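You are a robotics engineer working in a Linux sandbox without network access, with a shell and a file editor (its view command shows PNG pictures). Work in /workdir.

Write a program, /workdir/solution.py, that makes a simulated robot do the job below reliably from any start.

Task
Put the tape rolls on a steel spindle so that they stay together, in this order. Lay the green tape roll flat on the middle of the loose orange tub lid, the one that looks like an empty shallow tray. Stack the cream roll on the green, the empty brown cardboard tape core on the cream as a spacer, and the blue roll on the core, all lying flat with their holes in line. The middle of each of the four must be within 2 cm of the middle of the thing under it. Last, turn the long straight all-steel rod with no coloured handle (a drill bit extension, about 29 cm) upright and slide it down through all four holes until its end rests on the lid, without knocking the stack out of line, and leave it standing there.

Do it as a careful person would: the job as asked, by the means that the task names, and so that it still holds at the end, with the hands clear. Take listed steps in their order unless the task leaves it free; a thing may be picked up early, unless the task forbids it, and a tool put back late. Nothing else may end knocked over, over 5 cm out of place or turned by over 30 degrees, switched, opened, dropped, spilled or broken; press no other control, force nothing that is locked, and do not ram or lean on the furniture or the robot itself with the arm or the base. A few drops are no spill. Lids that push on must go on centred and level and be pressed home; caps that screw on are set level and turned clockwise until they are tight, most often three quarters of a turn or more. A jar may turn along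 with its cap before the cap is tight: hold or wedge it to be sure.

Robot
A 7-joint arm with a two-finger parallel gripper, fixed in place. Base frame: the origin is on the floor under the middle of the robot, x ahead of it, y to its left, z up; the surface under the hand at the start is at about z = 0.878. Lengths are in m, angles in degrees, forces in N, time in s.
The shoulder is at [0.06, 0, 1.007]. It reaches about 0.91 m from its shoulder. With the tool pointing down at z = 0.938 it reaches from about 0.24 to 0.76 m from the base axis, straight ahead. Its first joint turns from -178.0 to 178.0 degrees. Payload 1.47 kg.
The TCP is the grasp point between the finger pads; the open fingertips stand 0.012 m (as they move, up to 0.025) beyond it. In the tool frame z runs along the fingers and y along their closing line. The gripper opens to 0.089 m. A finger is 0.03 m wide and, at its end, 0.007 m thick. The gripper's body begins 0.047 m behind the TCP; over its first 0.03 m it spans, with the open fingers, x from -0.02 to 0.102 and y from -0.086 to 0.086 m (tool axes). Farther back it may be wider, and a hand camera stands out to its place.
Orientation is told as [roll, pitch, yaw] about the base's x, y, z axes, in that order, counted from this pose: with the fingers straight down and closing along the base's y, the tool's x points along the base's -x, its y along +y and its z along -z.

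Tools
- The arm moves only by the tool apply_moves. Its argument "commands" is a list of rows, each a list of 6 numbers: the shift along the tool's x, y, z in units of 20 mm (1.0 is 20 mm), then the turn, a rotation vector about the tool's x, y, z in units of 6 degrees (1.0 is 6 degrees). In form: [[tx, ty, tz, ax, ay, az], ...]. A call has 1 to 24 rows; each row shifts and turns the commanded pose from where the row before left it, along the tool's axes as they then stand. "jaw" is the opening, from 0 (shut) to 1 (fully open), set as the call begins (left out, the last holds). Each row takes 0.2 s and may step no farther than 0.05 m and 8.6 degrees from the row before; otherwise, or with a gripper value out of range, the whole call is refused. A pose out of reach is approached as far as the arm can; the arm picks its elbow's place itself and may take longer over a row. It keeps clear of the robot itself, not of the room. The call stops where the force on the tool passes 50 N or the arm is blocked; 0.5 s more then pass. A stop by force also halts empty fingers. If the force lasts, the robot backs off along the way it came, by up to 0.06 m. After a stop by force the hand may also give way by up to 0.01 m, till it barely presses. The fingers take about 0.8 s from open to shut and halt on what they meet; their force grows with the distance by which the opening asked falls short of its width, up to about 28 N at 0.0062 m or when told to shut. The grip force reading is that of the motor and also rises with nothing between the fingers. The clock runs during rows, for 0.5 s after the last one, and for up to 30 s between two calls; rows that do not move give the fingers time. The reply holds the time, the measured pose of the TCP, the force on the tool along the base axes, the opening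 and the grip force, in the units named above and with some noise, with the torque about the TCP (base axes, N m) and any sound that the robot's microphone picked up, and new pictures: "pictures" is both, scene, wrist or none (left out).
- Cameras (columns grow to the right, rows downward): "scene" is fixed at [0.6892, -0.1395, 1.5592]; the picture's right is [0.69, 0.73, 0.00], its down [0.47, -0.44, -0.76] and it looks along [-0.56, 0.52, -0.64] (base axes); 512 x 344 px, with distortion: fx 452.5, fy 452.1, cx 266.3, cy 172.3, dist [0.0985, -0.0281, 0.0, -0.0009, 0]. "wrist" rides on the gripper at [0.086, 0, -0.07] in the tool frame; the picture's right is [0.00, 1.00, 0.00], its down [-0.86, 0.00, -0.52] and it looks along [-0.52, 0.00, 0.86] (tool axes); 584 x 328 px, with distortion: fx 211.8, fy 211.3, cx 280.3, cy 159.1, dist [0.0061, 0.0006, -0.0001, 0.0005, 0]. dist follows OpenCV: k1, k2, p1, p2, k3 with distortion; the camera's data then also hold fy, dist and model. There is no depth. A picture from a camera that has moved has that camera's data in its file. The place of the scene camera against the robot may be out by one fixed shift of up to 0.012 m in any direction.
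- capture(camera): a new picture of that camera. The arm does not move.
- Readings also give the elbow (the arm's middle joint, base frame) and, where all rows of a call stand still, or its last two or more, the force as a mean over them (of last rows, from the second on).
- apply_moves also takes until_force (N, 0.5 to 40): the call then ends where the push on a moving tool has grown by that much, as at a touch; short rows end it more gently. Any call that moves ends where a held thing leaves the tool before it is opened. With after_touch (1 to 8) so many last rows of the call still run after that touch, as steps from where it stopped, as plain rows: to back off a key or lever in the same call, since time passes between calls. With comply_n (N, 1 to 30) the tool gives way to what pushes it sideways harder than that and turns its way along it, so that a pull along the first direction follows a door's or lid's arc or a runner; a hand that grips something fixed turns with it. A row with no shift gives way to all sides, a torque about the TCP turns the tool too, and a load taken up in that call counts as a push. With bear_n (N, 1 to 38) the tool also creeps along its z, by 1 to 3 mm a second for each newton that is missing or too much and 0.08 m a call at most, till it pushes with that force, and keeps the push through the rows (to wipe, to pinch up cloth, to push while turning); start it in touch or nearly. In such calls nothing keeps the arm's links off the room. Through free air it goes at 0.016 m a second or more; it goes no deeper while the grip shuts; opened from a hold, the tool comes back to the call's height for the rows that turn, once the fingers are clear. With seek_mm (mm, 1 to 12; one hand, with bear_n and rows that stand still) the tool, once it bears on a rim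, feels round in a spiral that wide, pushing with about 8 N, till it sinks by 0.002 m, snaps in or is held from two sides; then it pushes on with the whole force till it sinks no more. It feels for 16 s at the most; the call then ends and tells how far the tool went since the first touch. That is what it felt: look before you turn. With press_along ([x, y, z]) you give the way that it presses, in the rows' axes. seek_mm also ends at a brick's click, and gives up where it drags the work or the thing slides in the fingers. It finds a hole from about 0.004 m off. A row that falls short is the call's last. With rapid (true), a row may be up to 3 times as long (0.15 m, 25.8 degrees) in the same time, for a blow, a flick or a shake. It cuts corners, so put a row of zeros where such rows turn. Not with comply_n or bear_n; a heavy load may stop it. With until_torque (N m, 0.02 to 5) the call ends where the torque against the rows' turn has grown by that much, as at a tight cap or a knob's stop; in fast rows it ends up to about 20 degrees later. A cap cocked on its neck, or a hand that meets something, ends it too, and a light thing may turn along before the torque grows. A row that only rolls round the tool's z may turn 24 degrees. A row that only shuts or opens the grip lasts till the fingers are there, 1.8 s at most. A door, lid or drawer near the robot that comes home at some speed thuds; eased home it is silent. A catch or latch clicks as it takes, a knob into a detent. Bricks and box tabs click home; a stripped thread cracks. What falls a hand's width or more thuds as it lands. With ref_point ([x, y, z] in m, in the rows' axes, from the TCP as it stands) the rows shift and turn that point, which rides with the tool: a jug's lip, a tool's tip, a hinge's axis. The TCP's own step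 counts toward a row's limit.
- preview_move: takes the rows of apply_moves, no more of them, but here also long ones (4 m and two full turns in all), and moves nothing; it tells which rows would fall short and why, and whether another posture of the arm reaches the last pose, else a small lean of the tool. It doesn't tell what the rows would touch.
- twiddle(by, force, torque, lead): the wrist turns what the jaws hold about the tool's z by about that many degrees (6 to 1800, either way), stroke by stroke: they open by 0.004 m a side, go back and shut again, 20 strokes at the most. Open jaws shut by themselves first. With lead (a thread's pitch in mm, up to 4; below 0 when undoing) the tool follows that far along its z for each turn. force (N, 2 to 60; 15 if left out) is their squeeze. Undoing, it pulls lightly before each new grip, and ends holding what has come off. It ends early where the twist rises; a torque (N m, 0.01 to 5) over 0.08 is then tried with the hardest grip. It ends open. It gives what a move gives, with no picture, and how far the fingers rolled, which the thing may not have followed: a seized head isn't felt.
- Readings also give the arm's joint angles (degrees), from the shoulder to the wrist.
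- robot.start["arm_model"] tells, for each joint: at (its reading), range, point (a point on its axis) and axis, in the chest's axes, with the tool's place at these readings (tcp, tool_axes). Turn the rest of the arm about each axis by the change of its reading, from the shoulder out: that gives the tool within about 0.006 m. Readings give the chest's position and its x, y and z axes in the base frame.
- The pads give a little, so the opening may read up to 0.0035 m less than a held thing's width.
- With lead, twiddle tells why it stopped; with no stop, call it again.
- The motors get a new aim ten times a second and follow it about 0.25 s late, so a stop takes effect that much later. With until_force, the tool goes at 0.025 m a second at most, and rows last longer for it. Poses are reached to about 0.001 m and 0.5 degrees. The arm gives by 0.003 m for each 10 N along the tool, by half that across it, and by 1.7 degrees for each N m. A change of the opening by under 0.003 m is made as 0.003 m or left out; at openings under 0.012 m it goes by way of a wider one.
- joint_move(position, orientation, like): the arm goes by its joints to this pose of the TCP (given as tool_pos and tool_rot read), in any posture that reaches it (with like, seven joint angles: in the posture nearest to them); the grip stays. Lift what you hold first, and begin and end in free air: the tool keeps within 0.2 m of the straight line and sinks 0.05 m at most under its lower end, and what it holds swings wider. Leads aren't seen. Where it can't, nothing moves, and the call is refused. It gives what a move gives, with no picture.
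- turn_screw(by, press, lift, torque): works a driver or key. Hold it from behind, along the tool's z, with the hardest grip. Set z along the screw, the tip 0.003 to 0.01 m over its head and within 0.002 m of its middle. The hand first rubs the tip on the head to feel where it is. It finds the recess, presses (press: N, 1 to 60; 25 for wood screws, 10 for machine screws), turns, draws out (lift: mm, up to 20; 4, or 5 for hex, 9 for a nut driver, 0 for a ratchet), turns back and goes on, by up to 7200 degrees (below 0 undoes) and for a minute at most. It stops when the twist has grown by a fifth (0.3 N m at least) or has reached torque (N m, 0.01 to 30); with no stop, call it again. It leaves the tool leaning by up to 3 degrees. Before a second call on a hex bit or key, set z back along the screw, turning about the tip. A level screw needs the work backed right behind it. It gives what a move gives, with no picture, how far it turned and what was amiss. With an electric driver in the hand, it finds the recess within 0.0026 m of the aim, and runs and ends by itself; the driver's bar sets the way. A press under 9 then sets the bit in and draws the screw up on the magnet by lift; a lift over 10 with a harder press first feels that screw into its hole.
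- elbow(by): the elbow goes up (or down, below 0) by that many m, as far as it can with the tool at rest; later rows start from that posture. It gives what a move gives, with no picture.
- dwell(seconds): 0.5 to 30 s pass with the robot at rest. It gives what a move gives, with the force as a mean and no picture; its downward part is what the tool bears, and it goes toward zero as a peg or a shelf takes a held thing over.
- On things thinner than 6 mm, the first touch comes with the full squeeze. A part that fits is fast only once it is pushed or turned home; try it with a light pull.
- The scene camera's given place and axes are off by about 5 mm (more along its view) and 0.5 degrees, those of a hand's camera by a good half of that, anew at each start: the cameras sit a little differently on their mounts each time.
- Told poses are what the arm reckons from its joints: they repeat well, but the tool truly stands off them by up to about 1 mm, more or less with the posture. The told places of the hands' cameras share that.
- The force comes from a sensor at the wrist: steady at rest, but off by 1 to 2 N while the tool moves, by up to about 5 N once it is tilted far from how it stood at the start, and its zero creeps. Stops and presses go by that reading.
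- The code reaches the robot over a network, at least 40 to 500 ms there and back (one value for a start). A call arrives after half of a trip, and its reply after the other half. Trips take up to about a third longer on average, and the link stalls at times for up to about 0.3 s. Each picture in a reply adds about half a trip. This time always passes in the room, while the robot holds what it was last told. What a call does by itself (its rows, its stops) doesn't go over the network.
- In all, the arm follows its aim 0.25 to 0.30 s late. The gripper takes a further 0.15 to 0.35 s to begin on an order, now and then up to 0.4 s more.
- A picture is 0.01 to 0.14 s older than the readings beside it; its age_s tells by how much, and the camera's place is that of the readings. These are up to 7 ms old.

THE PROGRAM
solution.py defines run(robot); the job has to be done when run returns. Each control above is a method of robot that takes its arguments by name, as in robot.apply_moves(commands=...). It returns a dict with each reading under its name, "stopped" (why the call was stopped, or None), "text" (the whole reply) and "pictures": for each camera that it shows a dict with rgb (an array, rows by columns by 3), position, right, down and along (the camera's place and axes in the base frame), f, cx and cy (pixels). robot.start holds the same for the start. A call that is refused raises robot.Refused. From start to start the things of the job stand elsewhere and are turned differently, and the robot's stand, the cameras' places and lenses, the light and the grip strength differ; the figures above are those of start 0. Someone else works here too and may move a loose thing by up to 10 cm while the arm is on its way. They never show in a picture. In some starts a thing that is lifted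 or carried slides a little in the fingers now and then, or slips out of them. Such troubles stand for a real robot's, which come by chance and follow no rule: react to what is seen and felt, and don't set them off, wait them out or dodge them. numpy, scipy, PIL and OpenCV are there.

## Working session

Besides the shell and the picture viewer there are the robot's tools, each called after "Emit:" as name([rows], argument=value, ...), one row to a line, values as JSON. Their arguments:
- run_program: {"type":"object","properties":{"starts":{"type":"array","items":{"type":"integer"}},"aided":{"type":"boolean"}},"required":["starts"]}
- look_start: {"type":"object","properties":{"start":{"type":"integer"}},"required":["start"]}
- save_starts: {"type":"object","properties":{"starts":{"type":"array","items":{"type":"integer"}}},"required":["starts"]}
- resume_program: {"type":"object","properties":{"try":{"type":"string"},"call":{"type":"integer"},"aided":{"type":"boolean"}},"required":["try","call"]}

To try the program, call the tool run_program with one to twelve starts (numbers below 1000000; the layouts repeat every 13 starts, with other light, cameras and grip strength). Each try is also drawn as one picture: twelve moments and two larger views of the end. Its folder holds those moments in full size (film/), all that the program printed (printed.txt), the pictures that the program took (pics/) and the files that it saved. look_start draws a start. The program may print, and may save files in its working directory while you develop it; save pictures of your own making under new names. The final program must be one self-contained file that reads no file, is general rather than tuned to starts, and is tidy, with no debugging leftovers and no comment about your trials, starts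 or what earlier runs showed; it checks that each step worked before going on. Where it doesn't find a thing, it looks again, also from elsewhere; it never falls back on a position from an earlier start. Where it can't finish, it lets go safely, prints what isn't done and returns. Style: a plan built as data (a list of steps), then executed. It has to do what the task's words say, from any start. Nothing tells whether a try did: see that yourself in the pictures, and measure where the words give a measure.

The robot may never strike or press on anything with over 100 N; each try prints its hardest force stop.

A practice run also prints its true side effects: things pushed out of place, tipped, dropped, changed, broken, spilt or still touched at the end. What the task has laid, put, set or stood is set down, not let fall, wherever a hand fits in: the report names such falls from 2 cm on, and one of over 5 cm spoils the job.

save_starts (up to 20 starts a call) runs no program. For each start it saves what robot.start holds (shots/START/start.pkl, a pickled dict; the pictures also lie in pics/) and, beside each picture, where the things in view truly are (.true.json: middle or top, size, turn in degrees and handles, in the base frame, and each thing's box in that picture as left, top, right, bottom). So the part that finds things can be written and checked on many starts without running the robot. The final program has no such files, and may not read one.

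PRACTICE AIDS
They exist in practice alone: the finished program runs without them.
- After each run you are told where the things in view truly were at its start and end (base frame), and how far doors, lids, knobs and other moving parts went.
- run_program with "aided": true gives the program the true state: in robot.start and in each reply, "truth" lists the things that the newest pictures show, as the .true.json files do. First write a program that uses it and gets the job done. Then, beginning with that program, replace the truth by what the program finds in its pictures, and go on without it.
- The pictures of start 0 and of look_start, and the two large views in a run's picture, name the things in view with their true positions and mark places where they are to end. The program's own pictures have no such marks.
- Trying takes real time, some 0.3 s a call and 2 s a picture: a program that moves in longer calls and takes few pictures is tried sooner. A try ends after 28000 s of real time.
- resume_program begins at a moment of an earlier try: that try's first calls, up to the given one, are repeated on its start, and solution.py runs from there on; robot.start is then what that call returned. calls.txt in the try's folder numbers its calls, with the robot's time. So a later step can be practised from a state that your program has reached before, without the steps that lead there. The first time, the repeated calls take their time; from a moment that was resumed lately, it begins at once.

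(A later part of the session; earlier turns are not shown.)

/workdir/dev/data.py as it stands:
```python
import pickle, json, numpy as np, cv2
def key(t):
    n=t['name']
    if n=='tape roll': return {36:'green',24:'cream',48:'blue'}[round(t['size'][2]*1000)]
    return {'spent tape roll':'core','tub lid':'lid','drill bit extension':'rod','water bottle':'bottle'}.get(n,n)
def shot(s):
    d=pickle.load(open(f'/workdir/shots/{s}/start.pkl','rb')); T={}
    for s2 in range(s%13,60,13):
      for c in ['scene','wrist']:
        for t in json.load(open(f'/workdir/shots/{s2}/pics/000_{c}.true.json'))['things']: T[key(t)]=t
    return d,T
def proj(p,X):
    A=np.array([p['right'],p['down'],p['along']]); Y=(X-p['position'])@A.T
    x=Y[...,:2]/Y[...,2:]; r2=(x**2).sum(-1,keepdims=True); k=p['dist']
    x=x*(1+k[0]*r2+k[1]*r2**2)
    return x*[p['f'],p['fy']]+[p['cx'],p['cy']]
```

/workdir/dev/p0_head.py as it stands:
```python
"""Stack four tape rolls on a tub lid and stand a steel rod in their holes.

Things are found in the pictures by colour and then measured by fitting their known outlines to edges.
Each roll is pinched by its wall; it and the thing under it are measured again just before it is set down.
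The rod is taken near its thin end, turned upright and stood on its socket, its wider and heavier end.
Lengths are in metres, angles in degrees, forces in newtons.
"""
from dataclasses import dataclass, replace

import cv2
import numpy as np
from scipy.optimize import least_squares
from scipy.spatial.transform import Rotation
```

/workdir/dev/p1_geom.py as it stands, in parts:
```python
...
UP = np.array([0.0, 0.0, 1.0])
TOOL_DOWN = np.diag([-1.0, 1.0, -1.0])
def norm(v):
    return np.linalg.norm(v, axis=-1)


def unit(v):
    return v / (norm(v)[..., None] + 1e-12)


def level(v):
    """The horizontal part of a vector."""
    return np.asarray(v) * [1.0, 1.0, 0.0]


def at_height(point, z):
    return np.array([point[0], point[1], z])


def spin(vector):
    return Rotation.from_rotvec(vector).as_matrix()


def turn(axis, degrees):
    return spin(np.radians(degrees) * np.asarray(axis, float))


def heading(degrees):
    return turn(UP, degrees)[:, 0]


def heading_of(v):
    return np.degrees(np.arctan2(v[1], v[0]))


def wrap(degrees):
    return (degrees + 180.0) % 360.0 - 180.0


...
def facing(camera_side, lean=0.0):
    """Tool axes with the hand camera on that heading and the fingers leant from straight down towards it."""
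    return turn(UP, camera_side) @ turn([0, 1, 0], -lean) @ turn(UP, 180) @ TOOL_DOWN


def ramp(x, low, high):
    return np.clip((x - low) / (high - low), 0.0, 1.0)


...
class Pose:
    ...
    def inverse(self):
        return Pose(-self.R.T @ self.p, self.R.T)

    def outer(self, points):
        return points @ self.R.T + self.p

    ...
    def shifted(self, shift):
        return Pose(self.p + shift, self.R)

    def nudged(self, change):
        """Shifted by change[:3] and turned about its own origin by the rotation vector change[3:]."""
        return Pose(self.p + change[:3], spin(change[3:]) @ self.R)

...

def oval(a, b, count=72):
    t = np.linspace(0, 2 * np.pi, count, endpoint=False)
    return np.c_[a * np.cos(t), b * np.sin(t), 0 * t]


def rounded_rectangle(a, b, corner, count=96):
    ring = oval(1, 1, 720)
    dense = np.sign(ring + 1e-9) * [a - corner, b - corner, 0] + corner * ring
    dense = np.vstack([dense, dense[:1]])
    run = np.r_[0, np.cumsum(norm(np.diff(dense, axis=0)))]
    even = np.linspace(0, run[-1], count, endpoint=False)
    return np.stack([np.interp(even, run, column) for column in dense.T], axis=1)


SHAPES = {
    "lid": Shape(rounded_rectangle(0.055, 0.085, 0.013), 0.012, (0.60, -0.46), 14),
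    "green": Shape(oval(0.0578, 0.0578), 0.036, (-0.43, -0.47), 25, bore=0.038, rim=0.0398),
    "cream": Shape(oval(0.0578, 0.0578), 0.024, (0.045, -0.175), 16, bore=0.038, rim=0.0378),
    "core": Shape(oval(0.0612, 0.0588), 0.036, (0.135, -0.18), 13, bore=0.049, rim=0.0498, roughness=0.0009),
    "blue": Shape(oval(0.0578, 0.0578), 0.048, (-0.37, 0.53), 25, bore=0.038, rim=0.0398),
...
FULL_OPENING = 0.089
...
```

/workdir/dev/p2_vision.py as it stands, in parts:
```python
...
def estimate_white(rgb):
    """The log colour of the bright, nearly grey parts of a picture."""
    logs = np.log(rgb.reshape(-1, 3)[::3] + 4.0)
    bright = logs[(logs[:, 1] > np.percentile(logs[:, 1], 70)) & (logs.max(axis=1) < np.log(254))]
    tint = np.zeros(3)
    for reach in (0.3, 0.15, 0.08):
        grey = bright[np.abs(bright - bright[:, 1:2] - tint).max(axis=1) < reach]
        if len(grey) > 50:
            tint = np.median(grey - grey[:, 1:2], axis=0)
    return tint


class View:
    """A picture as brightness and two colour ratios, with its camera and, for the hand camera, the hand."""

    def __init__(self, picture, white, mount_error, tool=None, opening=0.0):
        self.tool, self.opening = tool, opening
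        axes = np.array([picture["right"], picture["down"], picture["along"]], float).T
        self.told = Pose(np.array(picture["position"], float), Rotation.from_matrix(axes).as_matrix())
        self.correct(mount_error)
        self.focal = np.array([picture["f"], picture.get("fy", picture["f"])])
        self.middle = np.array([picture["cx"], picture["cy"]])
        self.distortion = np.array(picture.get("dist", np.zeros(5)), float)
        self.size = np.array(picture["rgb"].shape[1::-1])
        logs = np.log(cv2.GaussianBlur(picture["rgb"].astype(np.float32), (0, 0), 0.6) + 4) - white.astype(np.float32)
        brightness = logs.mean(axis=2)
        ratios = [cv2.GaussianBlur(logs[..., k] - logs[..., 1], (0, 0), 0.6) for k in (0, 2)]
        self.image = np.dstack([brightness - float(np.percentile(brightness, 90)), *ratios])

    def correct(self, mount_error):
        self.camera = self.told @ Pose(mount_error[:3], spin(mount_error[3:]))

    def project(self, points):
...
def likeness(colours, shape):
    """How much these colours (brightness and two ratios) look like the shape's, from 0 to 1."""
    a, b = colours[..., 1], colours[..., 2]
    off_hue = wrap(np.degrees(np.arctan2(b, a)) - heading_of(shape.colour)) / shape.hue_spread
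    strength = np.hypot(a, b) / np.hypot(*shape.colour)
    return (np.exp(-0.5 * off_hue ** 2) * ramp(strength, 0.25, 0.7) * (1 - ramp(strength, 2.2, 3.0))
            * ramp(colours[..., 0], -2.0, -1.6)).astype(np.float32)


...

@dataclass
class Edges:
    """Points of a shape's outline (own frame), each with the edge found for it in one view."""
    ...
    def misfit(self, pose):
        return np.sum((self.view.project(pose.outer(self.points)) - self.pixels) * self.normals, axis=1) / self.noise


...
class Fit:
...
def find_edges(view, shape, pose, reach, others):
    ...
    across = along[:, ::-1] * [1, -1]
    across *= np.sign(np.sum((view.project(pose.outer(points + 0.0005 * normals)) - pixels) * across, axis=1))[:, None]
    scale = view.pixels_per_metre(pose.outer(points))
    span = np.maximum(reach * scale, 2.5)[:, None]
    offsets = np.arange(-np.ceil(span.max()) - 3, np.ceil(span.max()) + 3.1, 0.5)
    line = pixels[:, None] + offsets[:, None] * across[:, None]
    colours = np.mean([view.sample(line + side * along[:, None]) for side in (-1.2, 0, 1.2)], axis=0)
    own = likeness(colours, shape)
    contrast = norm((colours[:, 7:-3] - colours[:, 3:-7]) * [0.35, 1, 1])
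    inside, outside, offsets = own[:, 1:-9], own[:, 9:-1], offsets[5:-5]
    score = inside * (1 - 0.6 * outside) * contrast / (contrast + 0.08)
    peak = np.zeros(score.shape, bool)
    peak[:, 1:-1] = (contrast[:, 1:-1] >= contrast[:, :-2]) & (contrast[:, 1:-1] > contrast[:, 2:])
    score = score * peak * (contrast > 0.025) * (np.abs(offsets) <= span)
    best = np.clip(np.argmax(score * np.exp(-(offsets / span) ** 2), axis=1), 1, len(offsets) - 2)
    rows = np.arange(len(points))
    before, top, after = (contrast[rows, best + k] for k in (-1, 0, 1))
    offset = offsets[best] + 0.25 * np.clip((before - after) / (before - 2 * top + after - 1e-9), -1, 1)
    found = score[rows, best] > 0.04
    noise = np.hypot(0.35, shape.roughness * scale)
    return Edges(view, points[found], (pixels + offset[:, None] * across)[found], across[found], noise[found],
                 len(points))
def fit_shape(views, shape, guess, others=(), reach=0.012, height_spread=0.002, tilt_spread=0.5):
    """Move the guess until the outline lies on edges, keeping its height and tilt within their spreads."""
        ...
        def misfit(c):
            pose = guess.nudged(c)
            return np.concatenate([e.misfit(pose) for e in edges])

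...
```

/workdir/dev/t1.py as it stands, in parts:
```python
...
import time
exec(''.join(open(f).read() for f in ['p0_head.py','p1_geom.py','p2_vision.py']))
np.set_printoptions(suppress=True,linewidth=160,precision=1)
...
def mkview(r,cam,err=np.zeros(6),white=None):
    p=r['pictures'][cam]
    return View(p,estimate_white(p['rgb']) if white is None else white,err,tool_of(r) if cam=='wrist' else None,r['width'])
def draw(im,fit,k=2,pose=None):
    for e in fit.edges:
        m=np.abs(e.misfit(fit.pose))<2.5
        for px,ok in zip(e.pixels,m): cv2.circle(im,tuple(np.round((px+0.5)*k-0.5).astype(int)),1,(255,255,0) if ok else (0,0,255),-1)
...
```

```bash
cd /workdir/dev && cat > t2.py <<'E'
from t1 import *
L=pickle.load(open('/workdir/runs/002_start0/log.pkl','rb'))
white=estimate_white(L[5][2]['pictures']['wrist']['rgb'])
T0={key(t):t for t in L[0][2]['truth']}
def tp(t): return Pose(np.array(t['centre']),turn(UP,t['yaw']))
use={3:list(SHAPES),5:list(SHAPES),7:list(SHAPES),10:list(SHAPES),12:['green','lid'],15:['green'],32:['cream','core','blue'],34:['cream'],51:['core','blue'],54:['core','blue'],56:['core'],76:['blue'],78:['blue']}
err=np.zeros(6)
for it in range(3):
    E=[]
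    for i,ns in use.items():
        v=mkview(L[i][2],'wrist',err,white)
        for n in ns:
            f=fit_shape([v],SHAPES[n],tp(T0[n]),height_spread=0.004)
            if f.count>30: E.append((i,n,f.edges[0]))
    def res(x):
        out=[]
        for i,n,e in E:
            e.view.correct(x)
            if n in('green','blue','cream'): out.append(e.misfit(tp(T0[n])))
        return np.concatenate(out)
    err=least_squares(res,err,loss='cauchy',x_scale=0.001).x; r=res(err)
    print(err[:3]*1000,np.degrees(err[3:])*10,np.median(abs(r)))
acc={}
for i,n,e in E:
    pose=tp(T0[n]); m=-e.misfit(pose)*e.noise
    rad=norm(e.points[:,:2]); out=unit(level(e.points))
    if n=='lid': out=np.where((abs(e.points[:,0])/0.055>abs(e.points[:,1])/0.085)[:,None],np.sign(e.points)*[1,0,0],np.sign(e.points)*[0,1,0])
    k=np.sum((e.view.project(pose.outer(e.points+0.001*out))-e.view.project(pose.outer(e.points)))*e.normals,1)
    for p,a,b,rr in zip(e.points,m,k,rad):
        kind='rim' if (n!='lid' and rr<0.054) else 'top' if p[2]>0 else 'bot'
        acc.setdefault((n,kind),[]).append((heading_of(p),a/b+(rr*1000 if n!='lid' else 0)))
for k,v in sorted(acc.items()):
    v=np.array(v); print(k,len(v),np.percentile(v[:,1],[10,25,50,75,90]))
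    if k[0] in('core','lid'): print('     ',np.array([np.median(v[abs(wrap(v[:,0]-a))<7.6,1]) for a in range(0,360,15)]))
ims=[]
for i in [5,12,21,10]:
    v=mkview(L[i][2],'wrist',err,white); im=cv2.resize(L[i][2]['pictures']['wrist']['rgb'][...,::-1],None,fx=2,fy=2,interpolation=cv2.INTER_CUBIC)
    f=fit_shape([v],SHAPES['lid'],tp(T0['lid']),height_spread=0.004); draw(im,f)
    for z,c in [(0.006,(0,255,0)),(-0.006,(255,0,0))]:
        for px in v.project(tp(T0['lid']).outer(SHAPES['lid'].outline+z*UP))[::2]: cv2.circle(im,tuple(np.round(px*2+0.5).astype(int)),0,c,-1)
    c=(v.project(tp(T0['lid']).p)*2).astype(int); x=np.clip(c[0]-280,0,1168-560); y=np.clip(c[1]-220,0,656-440)
    ims.append(im[y:y+440,x:x+560])
cv2.imwrite('/workdir/v/a.png',np.vstack([np.hstack(ims[:2]),np.hstack(ims[2:])]))
E
python3 t2.py 2>&1 | grep -v Warn
```

```text
  return _methods._mean(a, axis=axis, dtype=dtype,
  ret = ret.dtype.type(ret / rcount)
[-0.3  2.   0.6] [ 1.7 -0.3  1.9] 1.1869918987628147
[-0.3  2.   0.6] [ 1.7 -0.4  2. ] 1.2055857063255928
[-0.3  2.   0.6] [ 1.7 -0.4  2. ] 1.1976094795643315
('blue', 'bot') 151 [56.5 57.4 58.4 58.9 59.3]
('blue', 'rim') 318 [38.6 39.2 40.3 41.6 42.3]
('blue', 'top') 182 [54.8 55.5 56.2 57.2 58. ]
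('core', 'bot') 160 [61.  61.5 62.2 62.9 63.3]
      [ nan  nan 61.8 61.7 61.6 61.9 62.2 62.3 62.6 63.  62.4 61.7 62.1  nan  nan  nan  nan  nan  nan  nan  nan  nan  nan  nan]
('core', 'rim') 480 [48.1 49.8 51.  52.  52.8]
      [50.5 50.2 50.1 50.6 51.2 51.3 51.7 52.2 52.5 52.8 52.4 51.8 51.2 51.1 50.4 50.1 50.1 50.3 50.6 50.5 50.5 50.5 50.3 50.1]
('core', 'top') 304 [59.5 60.4 61.2 61.7 62.6]
      [60.5 60.6 61.9 62.5 60.7  nan  nan  nan 61.  61.2 61.7 62.1 61.7 61.7 61.6 61.3 61.2 61.  60.8 60.5 60.5 60.5 60.3 60.4]
('cream', 'bot') 147 [55.6 56.4 57.2 57.7 57.8]
('cream', 'rim') 422 [35.9 36.7 37.2 37.6 38.4]
('cream', 'top') 263 [57.4 57.8 58.1 58.7 59.5]
('green', 'bot') 150 [55.8 56.3 57.1 57.4 57.8]
('green', 'rim') 374 [39.3 39.9 40.3 41.  42.2]
('green', 'top') 218 [55.9 57.1 57.7 58.3 59.2]
('lid', 'bot') 96 [-3.7 -1.2 -0.3  0.4  0.8]
      [ 2.1  0.3  0.4  0.1  nan  nan  nan  nan -0.5 -0.4  0.  -0.2 -0.3 -0.7 -0.2  0.6 -3.1 -3.7 -3.7 -3.5 -4.3 -0.1  0.4  1.5]
('lid', 'top') 325 [-3.7 -2.6 -1.4 -0.2  1.2]
      [-1.3 -1.5 -1.6 -1.6 -2.   0.1  0.3  0.2 -1.  -1.8 -1.2 -1.3 -1.7 -1.5 -1.9 -1.6 -4.2 -3.7 -3.8 -3.7 -4.5 -2.2 -2.1 -1.4]
```

View /workdir/v/a.png

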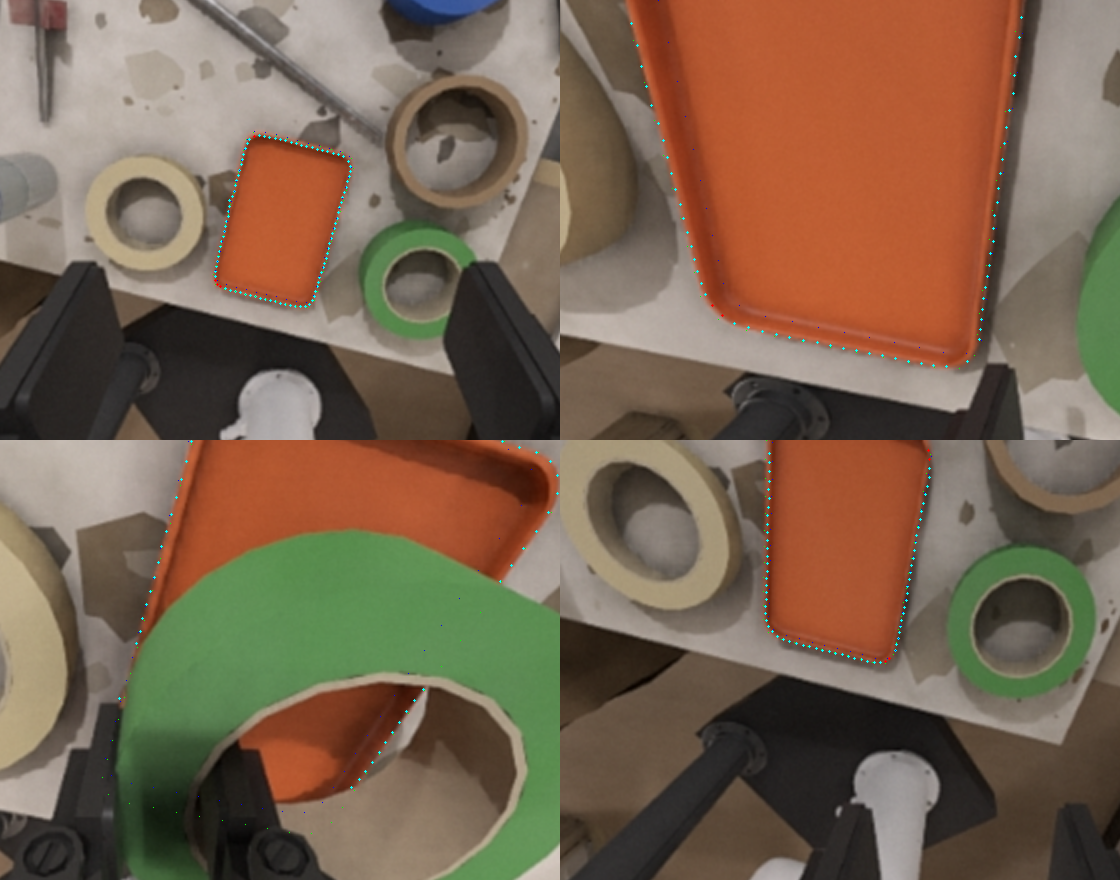

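```bash
cd /workdir/dev && python3 - <<'E'
s=open('p2_vision.py').read()
s=s.replace('''        logs = np.log(cv2.GaussianBlur(picture["rgb"].astype(np.float32), (0, 0), 0.6) + 4) - white.astype(np.float32)
        brightness = logs.mean(axis=2)
        ratios = [cv2.GaussianBlur(logs[..., k] - logs[..., 1], (0, 0), 0.6) for k in (0, 2)]
        self.image = np.dstack([brightness - float(np.percentile(brightness, 90)), *ratios])
''','''        image = (cv2.GaussianBlur(picture["rgb"].astype(np.float32), (0, 0), 0.7) + 4) / white
        self.image = (image / np.percentile(image.mean(axis=2), 90)).astype(np.float32)
''')
s=s.replace('"""A picture as brightness and two colour ratios, with its camera','"""A white-balanced picture, scaled so that its bright parts are 1, with its camera')
s=s.replace('"""The log colour of the bright, nearly grey parts of a picture."""','"""The tint (red, green, blue) of the bright, nearly grey parts of a picture."""').replace("    return tint\n","    return np.exp(tint)\n")
s=s.replace('''    """How much these colours (brightness and two ratios) look like the shape's, from 0 to 1."""
    a, b = colours[..., 1], colours[..., 2]
''','''    """How much these colours look like the shape's, from 0 to 1."""
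    a, b = np.log(colours[..., 0] / colours[..., 1]), np.log(colours[..., 2] / colours[..., 1])
''').replace("ramp(colours[..., 0], -2.0, -1.6)","ramp(colours.mean(axis=-1), 0.13, 0.2)")
s=s.replace('''    contrast = norm((colours[:, 7:-3] - colours[:, 3:-7]) * [0.35, 1, 1])
''','''    contrast = norm((colours[:, 7:-3] - colours[:, 3:-7]) @ CONTRAST)
''').replace("contrast / (contrast + 0.08)","contrast / (contrast + 0.06)").replace("(contrast > 0.025)","(contrast > 0.015)")
s=s.replace('''@dataclass
class Edges:''','''CONTRAST = np.array([[0.12, 1, 0], [0.12, -1, -1], [0.12, 0, 1]])      # brightness counts less than colour


@dataclass
class Edges:''')
open('p2_vision.py','w').write(s)
s=open('t2.py').read()
s=s.replace("fit_shape([v],SHAPES[n],tp(T0[n]),height_spread=0.004)","fit_shape([v],SHAPES[n],tp(T0[n]),height_spread=0.004)")
s=s.replace("""            e.view.correct(x)
            if n in('green','blue','cream'): out.append(e.misfit(tp(T0[n])))
        return np.concatenate(out)
    err=least_squares(res,err,loss='cauchy',x_scale=0.001).x; r=res(err)
""","""            e.view.correct(x[:6]); k=list(SHAPES).index(n)
            if n in('green','blue','cream'): out.append(e.misfit(tp(T0[n]).shifted(x[6+3*k:9+3*k])))
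        return np.concatenate(out+[x[6:]/0.0001])
    X=least_squares(res,np.r_[err,np.zeros(15)],loss='soft_l1',x_scale=0.001).x; r=res(X); err=X[:6]; print(X[6:]*1000)
""").replace("pose=tp(T0[n]); m=","k=list(SHAPES).index(n); pose=tp(T0[n]).shifted(X[6+3*k:9+3*k]); m=")
s=s[:s.index('ims=[]')]
s+='''
for i,n,e in E:
    f=fit_shape([e.view],SHAPES[n],tp(T0[n]),height_spread=0.02)
    print(i,n,(f.pose.p-T0[n]['centre'])*1000,round(f.support,2),end=' | ')
'''
open('t2.py','w').write(s)
E
python3 -W ignore t2.py
```

```text
[-0.  -0.   0.  -1.1 -0.9  0.3 -1.8 -0.7 -0.1 -0.  -0.  -0.  -1.7 -0.1 -0.3]
[-1.3  3.1  0.9] [2.2 0.5 0.6] 0.40048475597879324
[ 0.   0.   0.  -1.1 -0.9  0.3 -1.8 -0.7 -0.1  0.   0.  -0.  -1.7 -0.1 -0.4]
[-1.3  3.1  0.9] [2.2 0.5 0.6] 0.4151848811322175
[-0.   0.   0.  -1.1 -0.9  0.3 -1.8 -0.7 -0.1  0.   0.   0.  -1.7 -0.1 -0.4]
[-1.3  3.1  0.9] [2.2 0.5 0.6] 0.4149891111602422
('blue', 'bot') 148 [56.8 57.  57.3 57.6 57.8]
('blue', 'rim') 320 [39.5 39.7 40.  40.2 40.4]
('blue', 'top') 183 [57.  57.2 57.4 57.7 58. ]
('core', 'bot') 159 [60.1 61.5 62.6 63.5 64.6]
      [ nan 61.6 62.2 62.6 62.5 62.9 62.2 62.7 62.8 62.1 62.8 62.6 61.5 62.6  nan  nan  nan  nan  nan  nan  nan  nan  nan  nan]
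('core', 'rim') 476 [49.7 50.5 51.7 53.  53.4]
      [50.7 50.9 51.4 52.1 52.3 52.6 53.  53.  53.1 53.2 53.1 52.8 52.2 52.1 51.7 51.4 50.8 50.6 50.4 50.4 50.  50.3 50.5 50.6]
('core', 'top') 305 [60.  60.7 61.6 62.7 63.5]
      [60.9 61.1 61.6 61.5  nan  nan  nan  nan  nan 62.8 62.7 63.1 62.8 62.3 62.3 61.8 61.4 61.  60.5 60.4 60.6 60.5 60.8 60.6]
('cream', 'bot') 143 [55.8 56.8 57.5 57.9 58.1]
('cream', 'rim') 422 [37.3 37.4 37.6 37.8 37.9]
('cream', 'top') 260 [57.5 57.6 57.8 58.  58.1]
('green', 'bot') 150 [56.  57.  57.3 57.7 57.9]
('green', 'rim') 371 [39.1 39.7 39.9 40.1 40.3]
('green', 'top') 216 [57.2 57.4 57.7 57.9 58. ]
('lid', 'bot') 96 [-2.3 -1.9 -1.  -0.1  0.2]
      [ 0.5 -0.   0.2  0.1  nan  nan  nan  nan -1.2 -1.7 -1.5 -1.6 -1.6 -1.4 -1.3 -1.1 -2.2 -0.8 -0.9 -2.  -2.2  0.   0.4  0.4]
('lid', 'top') 325 [-1.3 -0.7 -0.   0.8  1.4]
      [ 0.8  0.1  0.5 -0.  -0.2  1.4  1.3  1.3 -0.2 -0.4 -0.5 -0.5 -0.5 -0.6 -0.8 -0.7 -2.3 -0.7 -1.3 -1.9 -2.4  0.3  0.5  0.8]
3 lid [-1.3 -1.1 -1.7] 1.0 | 3 green [-0.7 -2.3 -2.3] 0.97 | 3 cream [-2.2 -0.9 -1.6] 0.99 | 3 core [-5.9  1.8  8.2] 0.95 | 3 blue [ 0.8  0.3 -4.9] 1.0 | 5 lid [-1.7 -0.9 -1.4] 1.0 | 5 green [-1.3 -2.3 -2. ] 0.99 | 5 cream [-2.6 -0.6 -1.5] 0.96 | 5 core [-4.7  2.5  9.3] 0.95 | 5 blue [-2.1  0.1 -0.2] 0.98 | 7 lid [-1.2 -0.9 -0.6] 1.0 | 7 green [-1.2 -1.8 -1.3] 1.0 | 7 cream [-2.2 -0.4 -1.1] 0.96 | 7 core [-4.2  0.7  9.9] 0.94 | 7 blue [-1.   0.2 -2.3] 1.0 | 10 lid [-2.3 -0.6 -2. ] 1.0 | 10 green [-1.3 -0.8 -0.3] 0.98 | 10 cream [-3.  -0.4 -1.7] 0.97 | 10 core [ 0.3 -1.1  1. ] 0.87 | 12 green [-1.1 -0.6  0.3] 1.0 | 12 lid [-4.2 -0.6 -2.9] 1.0 | 15 green [-1.  -0.8  0.5] 1.0 | 32 cream [-1.8 -0.8 -1.1] 1.0 | 32 core [-6.6  4.6  9.5] 1.0 | 34 cream [-1.6 -0.8  0. ] 0.96 | 51 core [-0.6  1.5 12.3] 0.95 | 54 core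 [-3.5  1.7  7.6] 0.97 | 54 blue [-1.3  0.6 -1.2] 1.0 | 56 core [-3.3  1.6  3. ] 0.99 | 76 blue [-1.7  0.  -0.6] 0.96 | 78 blue [-1.2 -0.5 -0.4] 1.0 | 
```

```bash
cd /workdir/dev && python3 - <<'E'
s=open('p1_geom.py').read()
s=s.replace('oval(0.0578, 0.0578)','circle(0.0577)').replace('oval(0.0612, 0.0588)','circle(0.0617)').replace('oval(1, 1, 720)','circle(1.0, 720)')
s=s.replace('''def oval(a, b, count=72):
    t = np.linspace(0, 2 * np.pi, count, endpoint=False)
    return np.c_[a * np.cos(t), b * np.sin(t), 0 * t]''','''def circle(radius, count=72):
    t = np.linspace(0, 2 * np.pi, count, endpoint=False)
    return radius * np.c_[np.cos(t), np.sin(t), 0 * t]''')
s=s.replace('rim=0.0398','rim=0.0399').replace('rim=0.0378','rim=0.0376').replace('bore=0.049, rim=0.0498, roughness=0.0009','bore=0.051, rim=0.0516, roughness=0.0006')
open('p1_geom.py','w').write(s)
E
cat > p4_arm.py <<'E'
# ---------------------------------------------------------------- the arm

class Trouble(Exception):
    """A step did not go as planned."""


class Kinematics:
    """The arm's model, for choosing poses that it can reach in an easy, elbow-up posture."""

    def __init__(self, start):
        model = start["arm_model"]
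        chest = Pose(np.array(start["chest position"]), np.array(start["chest axes"]).T)
        self.zero, self.limits = np.array(model["at"]), np.array(model["range"])
        self.points = chest.outer(np.array(model["point"]))
        self.axes = unit(np.array(model["axis"]) @ chest.R.T)
        self.tool = chest @ Pose(np.array(model["tcp"]),
                                 Rotation.from_matrix(np.array(model["tool_axes"]).T).as_matrix())

    def bearing(self, point):
        return heading_of(point - self.points[0])

    def twist(self, pose):
        """Where the hand camera stands round the tool, counted from the side that faces away from the robot."""
        return wrap(heading_of(np.cross(pose.R[:, 1], -UP)) - self.bearing(pose.p))

    def forward(self, joints):
        """The tool's pose, and a point and the axis of each joint."""
        link, points, axes = Pose(np.zeros(3), np.eye(3)), [], []
        for point, axis, R in zip(self.points, self.axes, spin(np.radians(joints - self.zero)[:, None] * self.axes)):
            points.append(link.outer(point))
            axes.append(link.R @ axis)
            link = link @ Pose(point - R @ point, R)
        return link @ self.tool, np.array(points), np.array(axes)

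    def solve(self, pose):
        """Joint angles for the pose, well within their ranges, or None."""
        joints = np.array([self.bearing(pose.p), 0, 0, 90, 0, 90, -self.twist(pose)])
        for _ in range(40):
            tool, points, axes = self.forward(joints)
            error = np.r_[pose.p - tool.p, 0.3 * Rotation.from_matrix(pose.R @ tool.R.T).as_rotvec()]
            if norm(error) < 0.0005:
                return joints
            slope = np.vstack([np.cross(axes, tool.p - points).T, 0.3 * axes.T]) * [1, 1, 0, 1, 1, 1, 1]
            step = np.degrees(slope.T @ np.linalg.solve(slope @ slope.T + 1e-4 * np.eye(6), error))
            joints = np.clip(joints + step * min(1.0, 25 / np.abs(step).max()),
                             self.limits[:, 0] + 8, self.limits[:, 1] - 8)
        return None


class Arm:
    """Moves in base coordinates, and the latest readings."""

    def __init__(self, robot):
        self.robot, self.reply = robot, robot.start
        self.model = Kinematics(robot.start)

    @property
    def tool(self):
        R = Rotation.from_euler("xyz", self.reply["tool_rot"], degrees=True).as_matrix() @ TOOL_DOWN
        return Pose(np.array(self.reply["tool_pos"], float), R)

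    @property
    def opening(self):
        return max(self.reply["width"], 0.0)

    def call(self, control, **arguments):
        try:
            self.reply = getattr(self.robot, control)(**arguments)
        except self.robot.Refused as refusal:
            raise Trouble(f"{control} was refused: {refusal}") from refusal
        return self.reply["stopped"]

    def rows(self, poses, speed, turn_speed):
        """Rows along straight lines through the poses, each leg starting and ending gently."""
        rows, here = [], self.tool
        for goal in poses:
            start, twist = here, Rotation.from_matrix(goal.R @ here.R.T).as_rotvec()
            length = max(norm(goal.p - start.p) / speed, np.degrees(norm(twist)) / turn_speed) / 0.2
            steps = np.ones(int(np.ceil(length)) + 1)
            steps[[0, -1]] = 0.5
            for share in np.cumsum(steps) / steps.sum():
                there = start.nudged(share * np.r_[goal.p - start.p, twist])
                step = here.inverse() @ there
                rows.append([*(step.p / 0.02), *(np.degrees(Rotation.from_matrix(step.R).as_rotvec()) / 6)])
                here = there
        return np.round(rows, 5).tolist()

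    def move(self, *poses, speed=0.15, turn_speed=38.0, opening=None, touch=None):
        """Go through the poses. With touch, stop where the push grows by that much and tell if it did."""
        options = {} if opening is None else {"jaw": opening / FULL_OPENING}
        if touch:
            options["until_force"] = touch
        rows = self.rows(poses, speed, turn_speed)
        for first in range(0, len(rows), 24):
            stopped = self.call("apply_moves", commands=rows[first:first + 24], **options)
            if stopped and touch and "force" in stopped:
                return True
            if stopped:
                raise Trouble(f"the move ended early: {stopped}")
        if norm(self.tool.p - poses[-1].p) > 0.006 or norm((self.tool.R - poses[-1].R).ravel()) > 0.06:
            raise Trouble("the arm fell short of its goal")
        return False

    def swing_to(self, pose):
        """Go by the joints, through free air, into an easy posture."""
        joints = self.model.solve(pose)
        if joints is None:
            raise Trouble("a pose is out of reach")
        angles = Rotation.from_matrix(pose.R @ TOOL_DOWN).as_euler("xyz", degrees=True)
        stopped = self.call("joint_move", position=pose.p.tolist(), orientation=angles.tolist(), like=joints.tolist())
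        if stopped:
            raise Trouble(f"the move ended early: {stopped}")

    def grip(self, opening):
        self.call("apply_moves", commands=[[0.0] * 6] * 2, jaw=opening / FULL_OPENING)

    def photograph(self, camera):
        """A picture taken after a moment at rest, so that it agrees with the readings."""
        self.call("apply_moves", commands=[[0.0] * 6], pictures=camera)
        return self.reply["pictures"][camera]


E
cat > dbg.py <<'E'


# ======== development wrapper
import pickle, time
_run = run
def _key(t):
    n=t['name']
    if n=='tape roll': return {36:'green',24:'cream',48:'blue'}[round(t['size'][2]*1000)]
    return {'spent tape roll':'core','tub lid':'lid','drill bit extension':'rod','water bottle':'bottle'}.get(n,n)
TRUTH={}
class Spy:
    def __init__(self, robot):
        self.robot=robot; self.start=robot.start; self.Refused=robot.Refused; self.log=[]; self.note('start',{},robot.start)
    def note(self,name,kw,r):
        import sys
        f=sys._getframe(); names=[]
        while f:
            if f.f_code.co_name not in('note','call','go','run','<module>','__init__') and 'solution' in f.f_code.co_filename: names.append(f.f_code.co_name)
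            f=f.f_back
        tag='/'.join(names[::-1][-4:])
        self.log.append((tag,{k:v for k,v in kw.items() if k!='commands'},{k:v for k,v in r.items() if k not in('scene','wrist')}))
        print('#%d'%(len(self.log)-1),tag,r['clock'],r['tool_pos'],r['tool_rot'],'F',r['wrist_force'],'w',r['width'],r['grasp_force'],'q',[round(a) for a in r['joint angles']],(r['stopped'] or '')[:90],[l for l in r['text'].split('\n') if 'sound' in l or 'thud' in l or 'heard' in l] or '')
        for t in r.get('truth') or []:
            n=_key(t)
            if n in TRUTH and np.linalg.norm(np.array(TRUTH[n]['centre'])-t['centre'])>0.0015:
                print('     * true',n,t['centre'],t.get('yaw'),t.get('tilt'))
            TRUTH[n]=t
    def __getattr__(self,name):
        def go(**kw):
            r=getattr(self.robot,name)(**kw)
            if 'tool_pos' in r: self.note(name,kw,r)
            return r
        return go
def run(robot):
    spy=Spy(robot)
    try: _run(spy)
    finally: pickle.dump(spy.log,open('log.pkl','wb'))
E
cat > exp2.py <<'E'
def run(robot):
    arm=Arm(robot)
    T=TRUTH
    C=lambda n:np.array(T[n]['centre'])
    pts=np.array([C(n) for n in SHAPES if n in T]); centre=(pts.min(0)+pts.max(0))/2; centre[2]=0.897
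    arm.move(Pose(at_height(arm.tool.p,1.26),arm.tool.R))
    b=arm.model.bearing(centre)
    cam=np.array([0.086,0,-0.07])
    for tw in (90,-90):
        R=facing(b+tw,15)
        p=centre+0.12*heading(b+tw)+0.44*UP-R@cam
        arm.swing_to(Pose(p,R)); arm.photograph('wrist')
        for d in (0.05*heading(b+180),0.05*heading(b+tw+180)):
            arm.move(Pose(p+d,R)); arm.photograph('wrist')
    u=heading(T['rod']['yaw']+90); u=u if u[1]>0 else -u
    R=facing(heading_of(u)-90,25)
    p=C('rod')+0.02*heading(heading_of(u)-90)+0.26*UP-R@cam
    arm.swing_to(Pose(at_height(p,1.22),R)); arm.move(Pose(p,R)); arm.photograph('wrist')
    R=facing(heading_of(-u)); p=C('rod')-0.06*u
    arm.move(Pose(at_height(p,1.22),arm.tool.R))
    arm.swing_to(Pose(at_height(p,1.22),R)); arm.move(Pose(p+0.12*UP,R),opening=0.04); arm.photograph('wrist')
    arm.move(Pose(p+0.06*UP,R)); arm.photograph('wrist')
E
cat p0_head.py p1_geom.py p2_vision.py p4_arm.py exp2.py dbg.py > ../solution.py; python3 -c "exec(open('../solution.py').read())"
```

```text
(no output)
```

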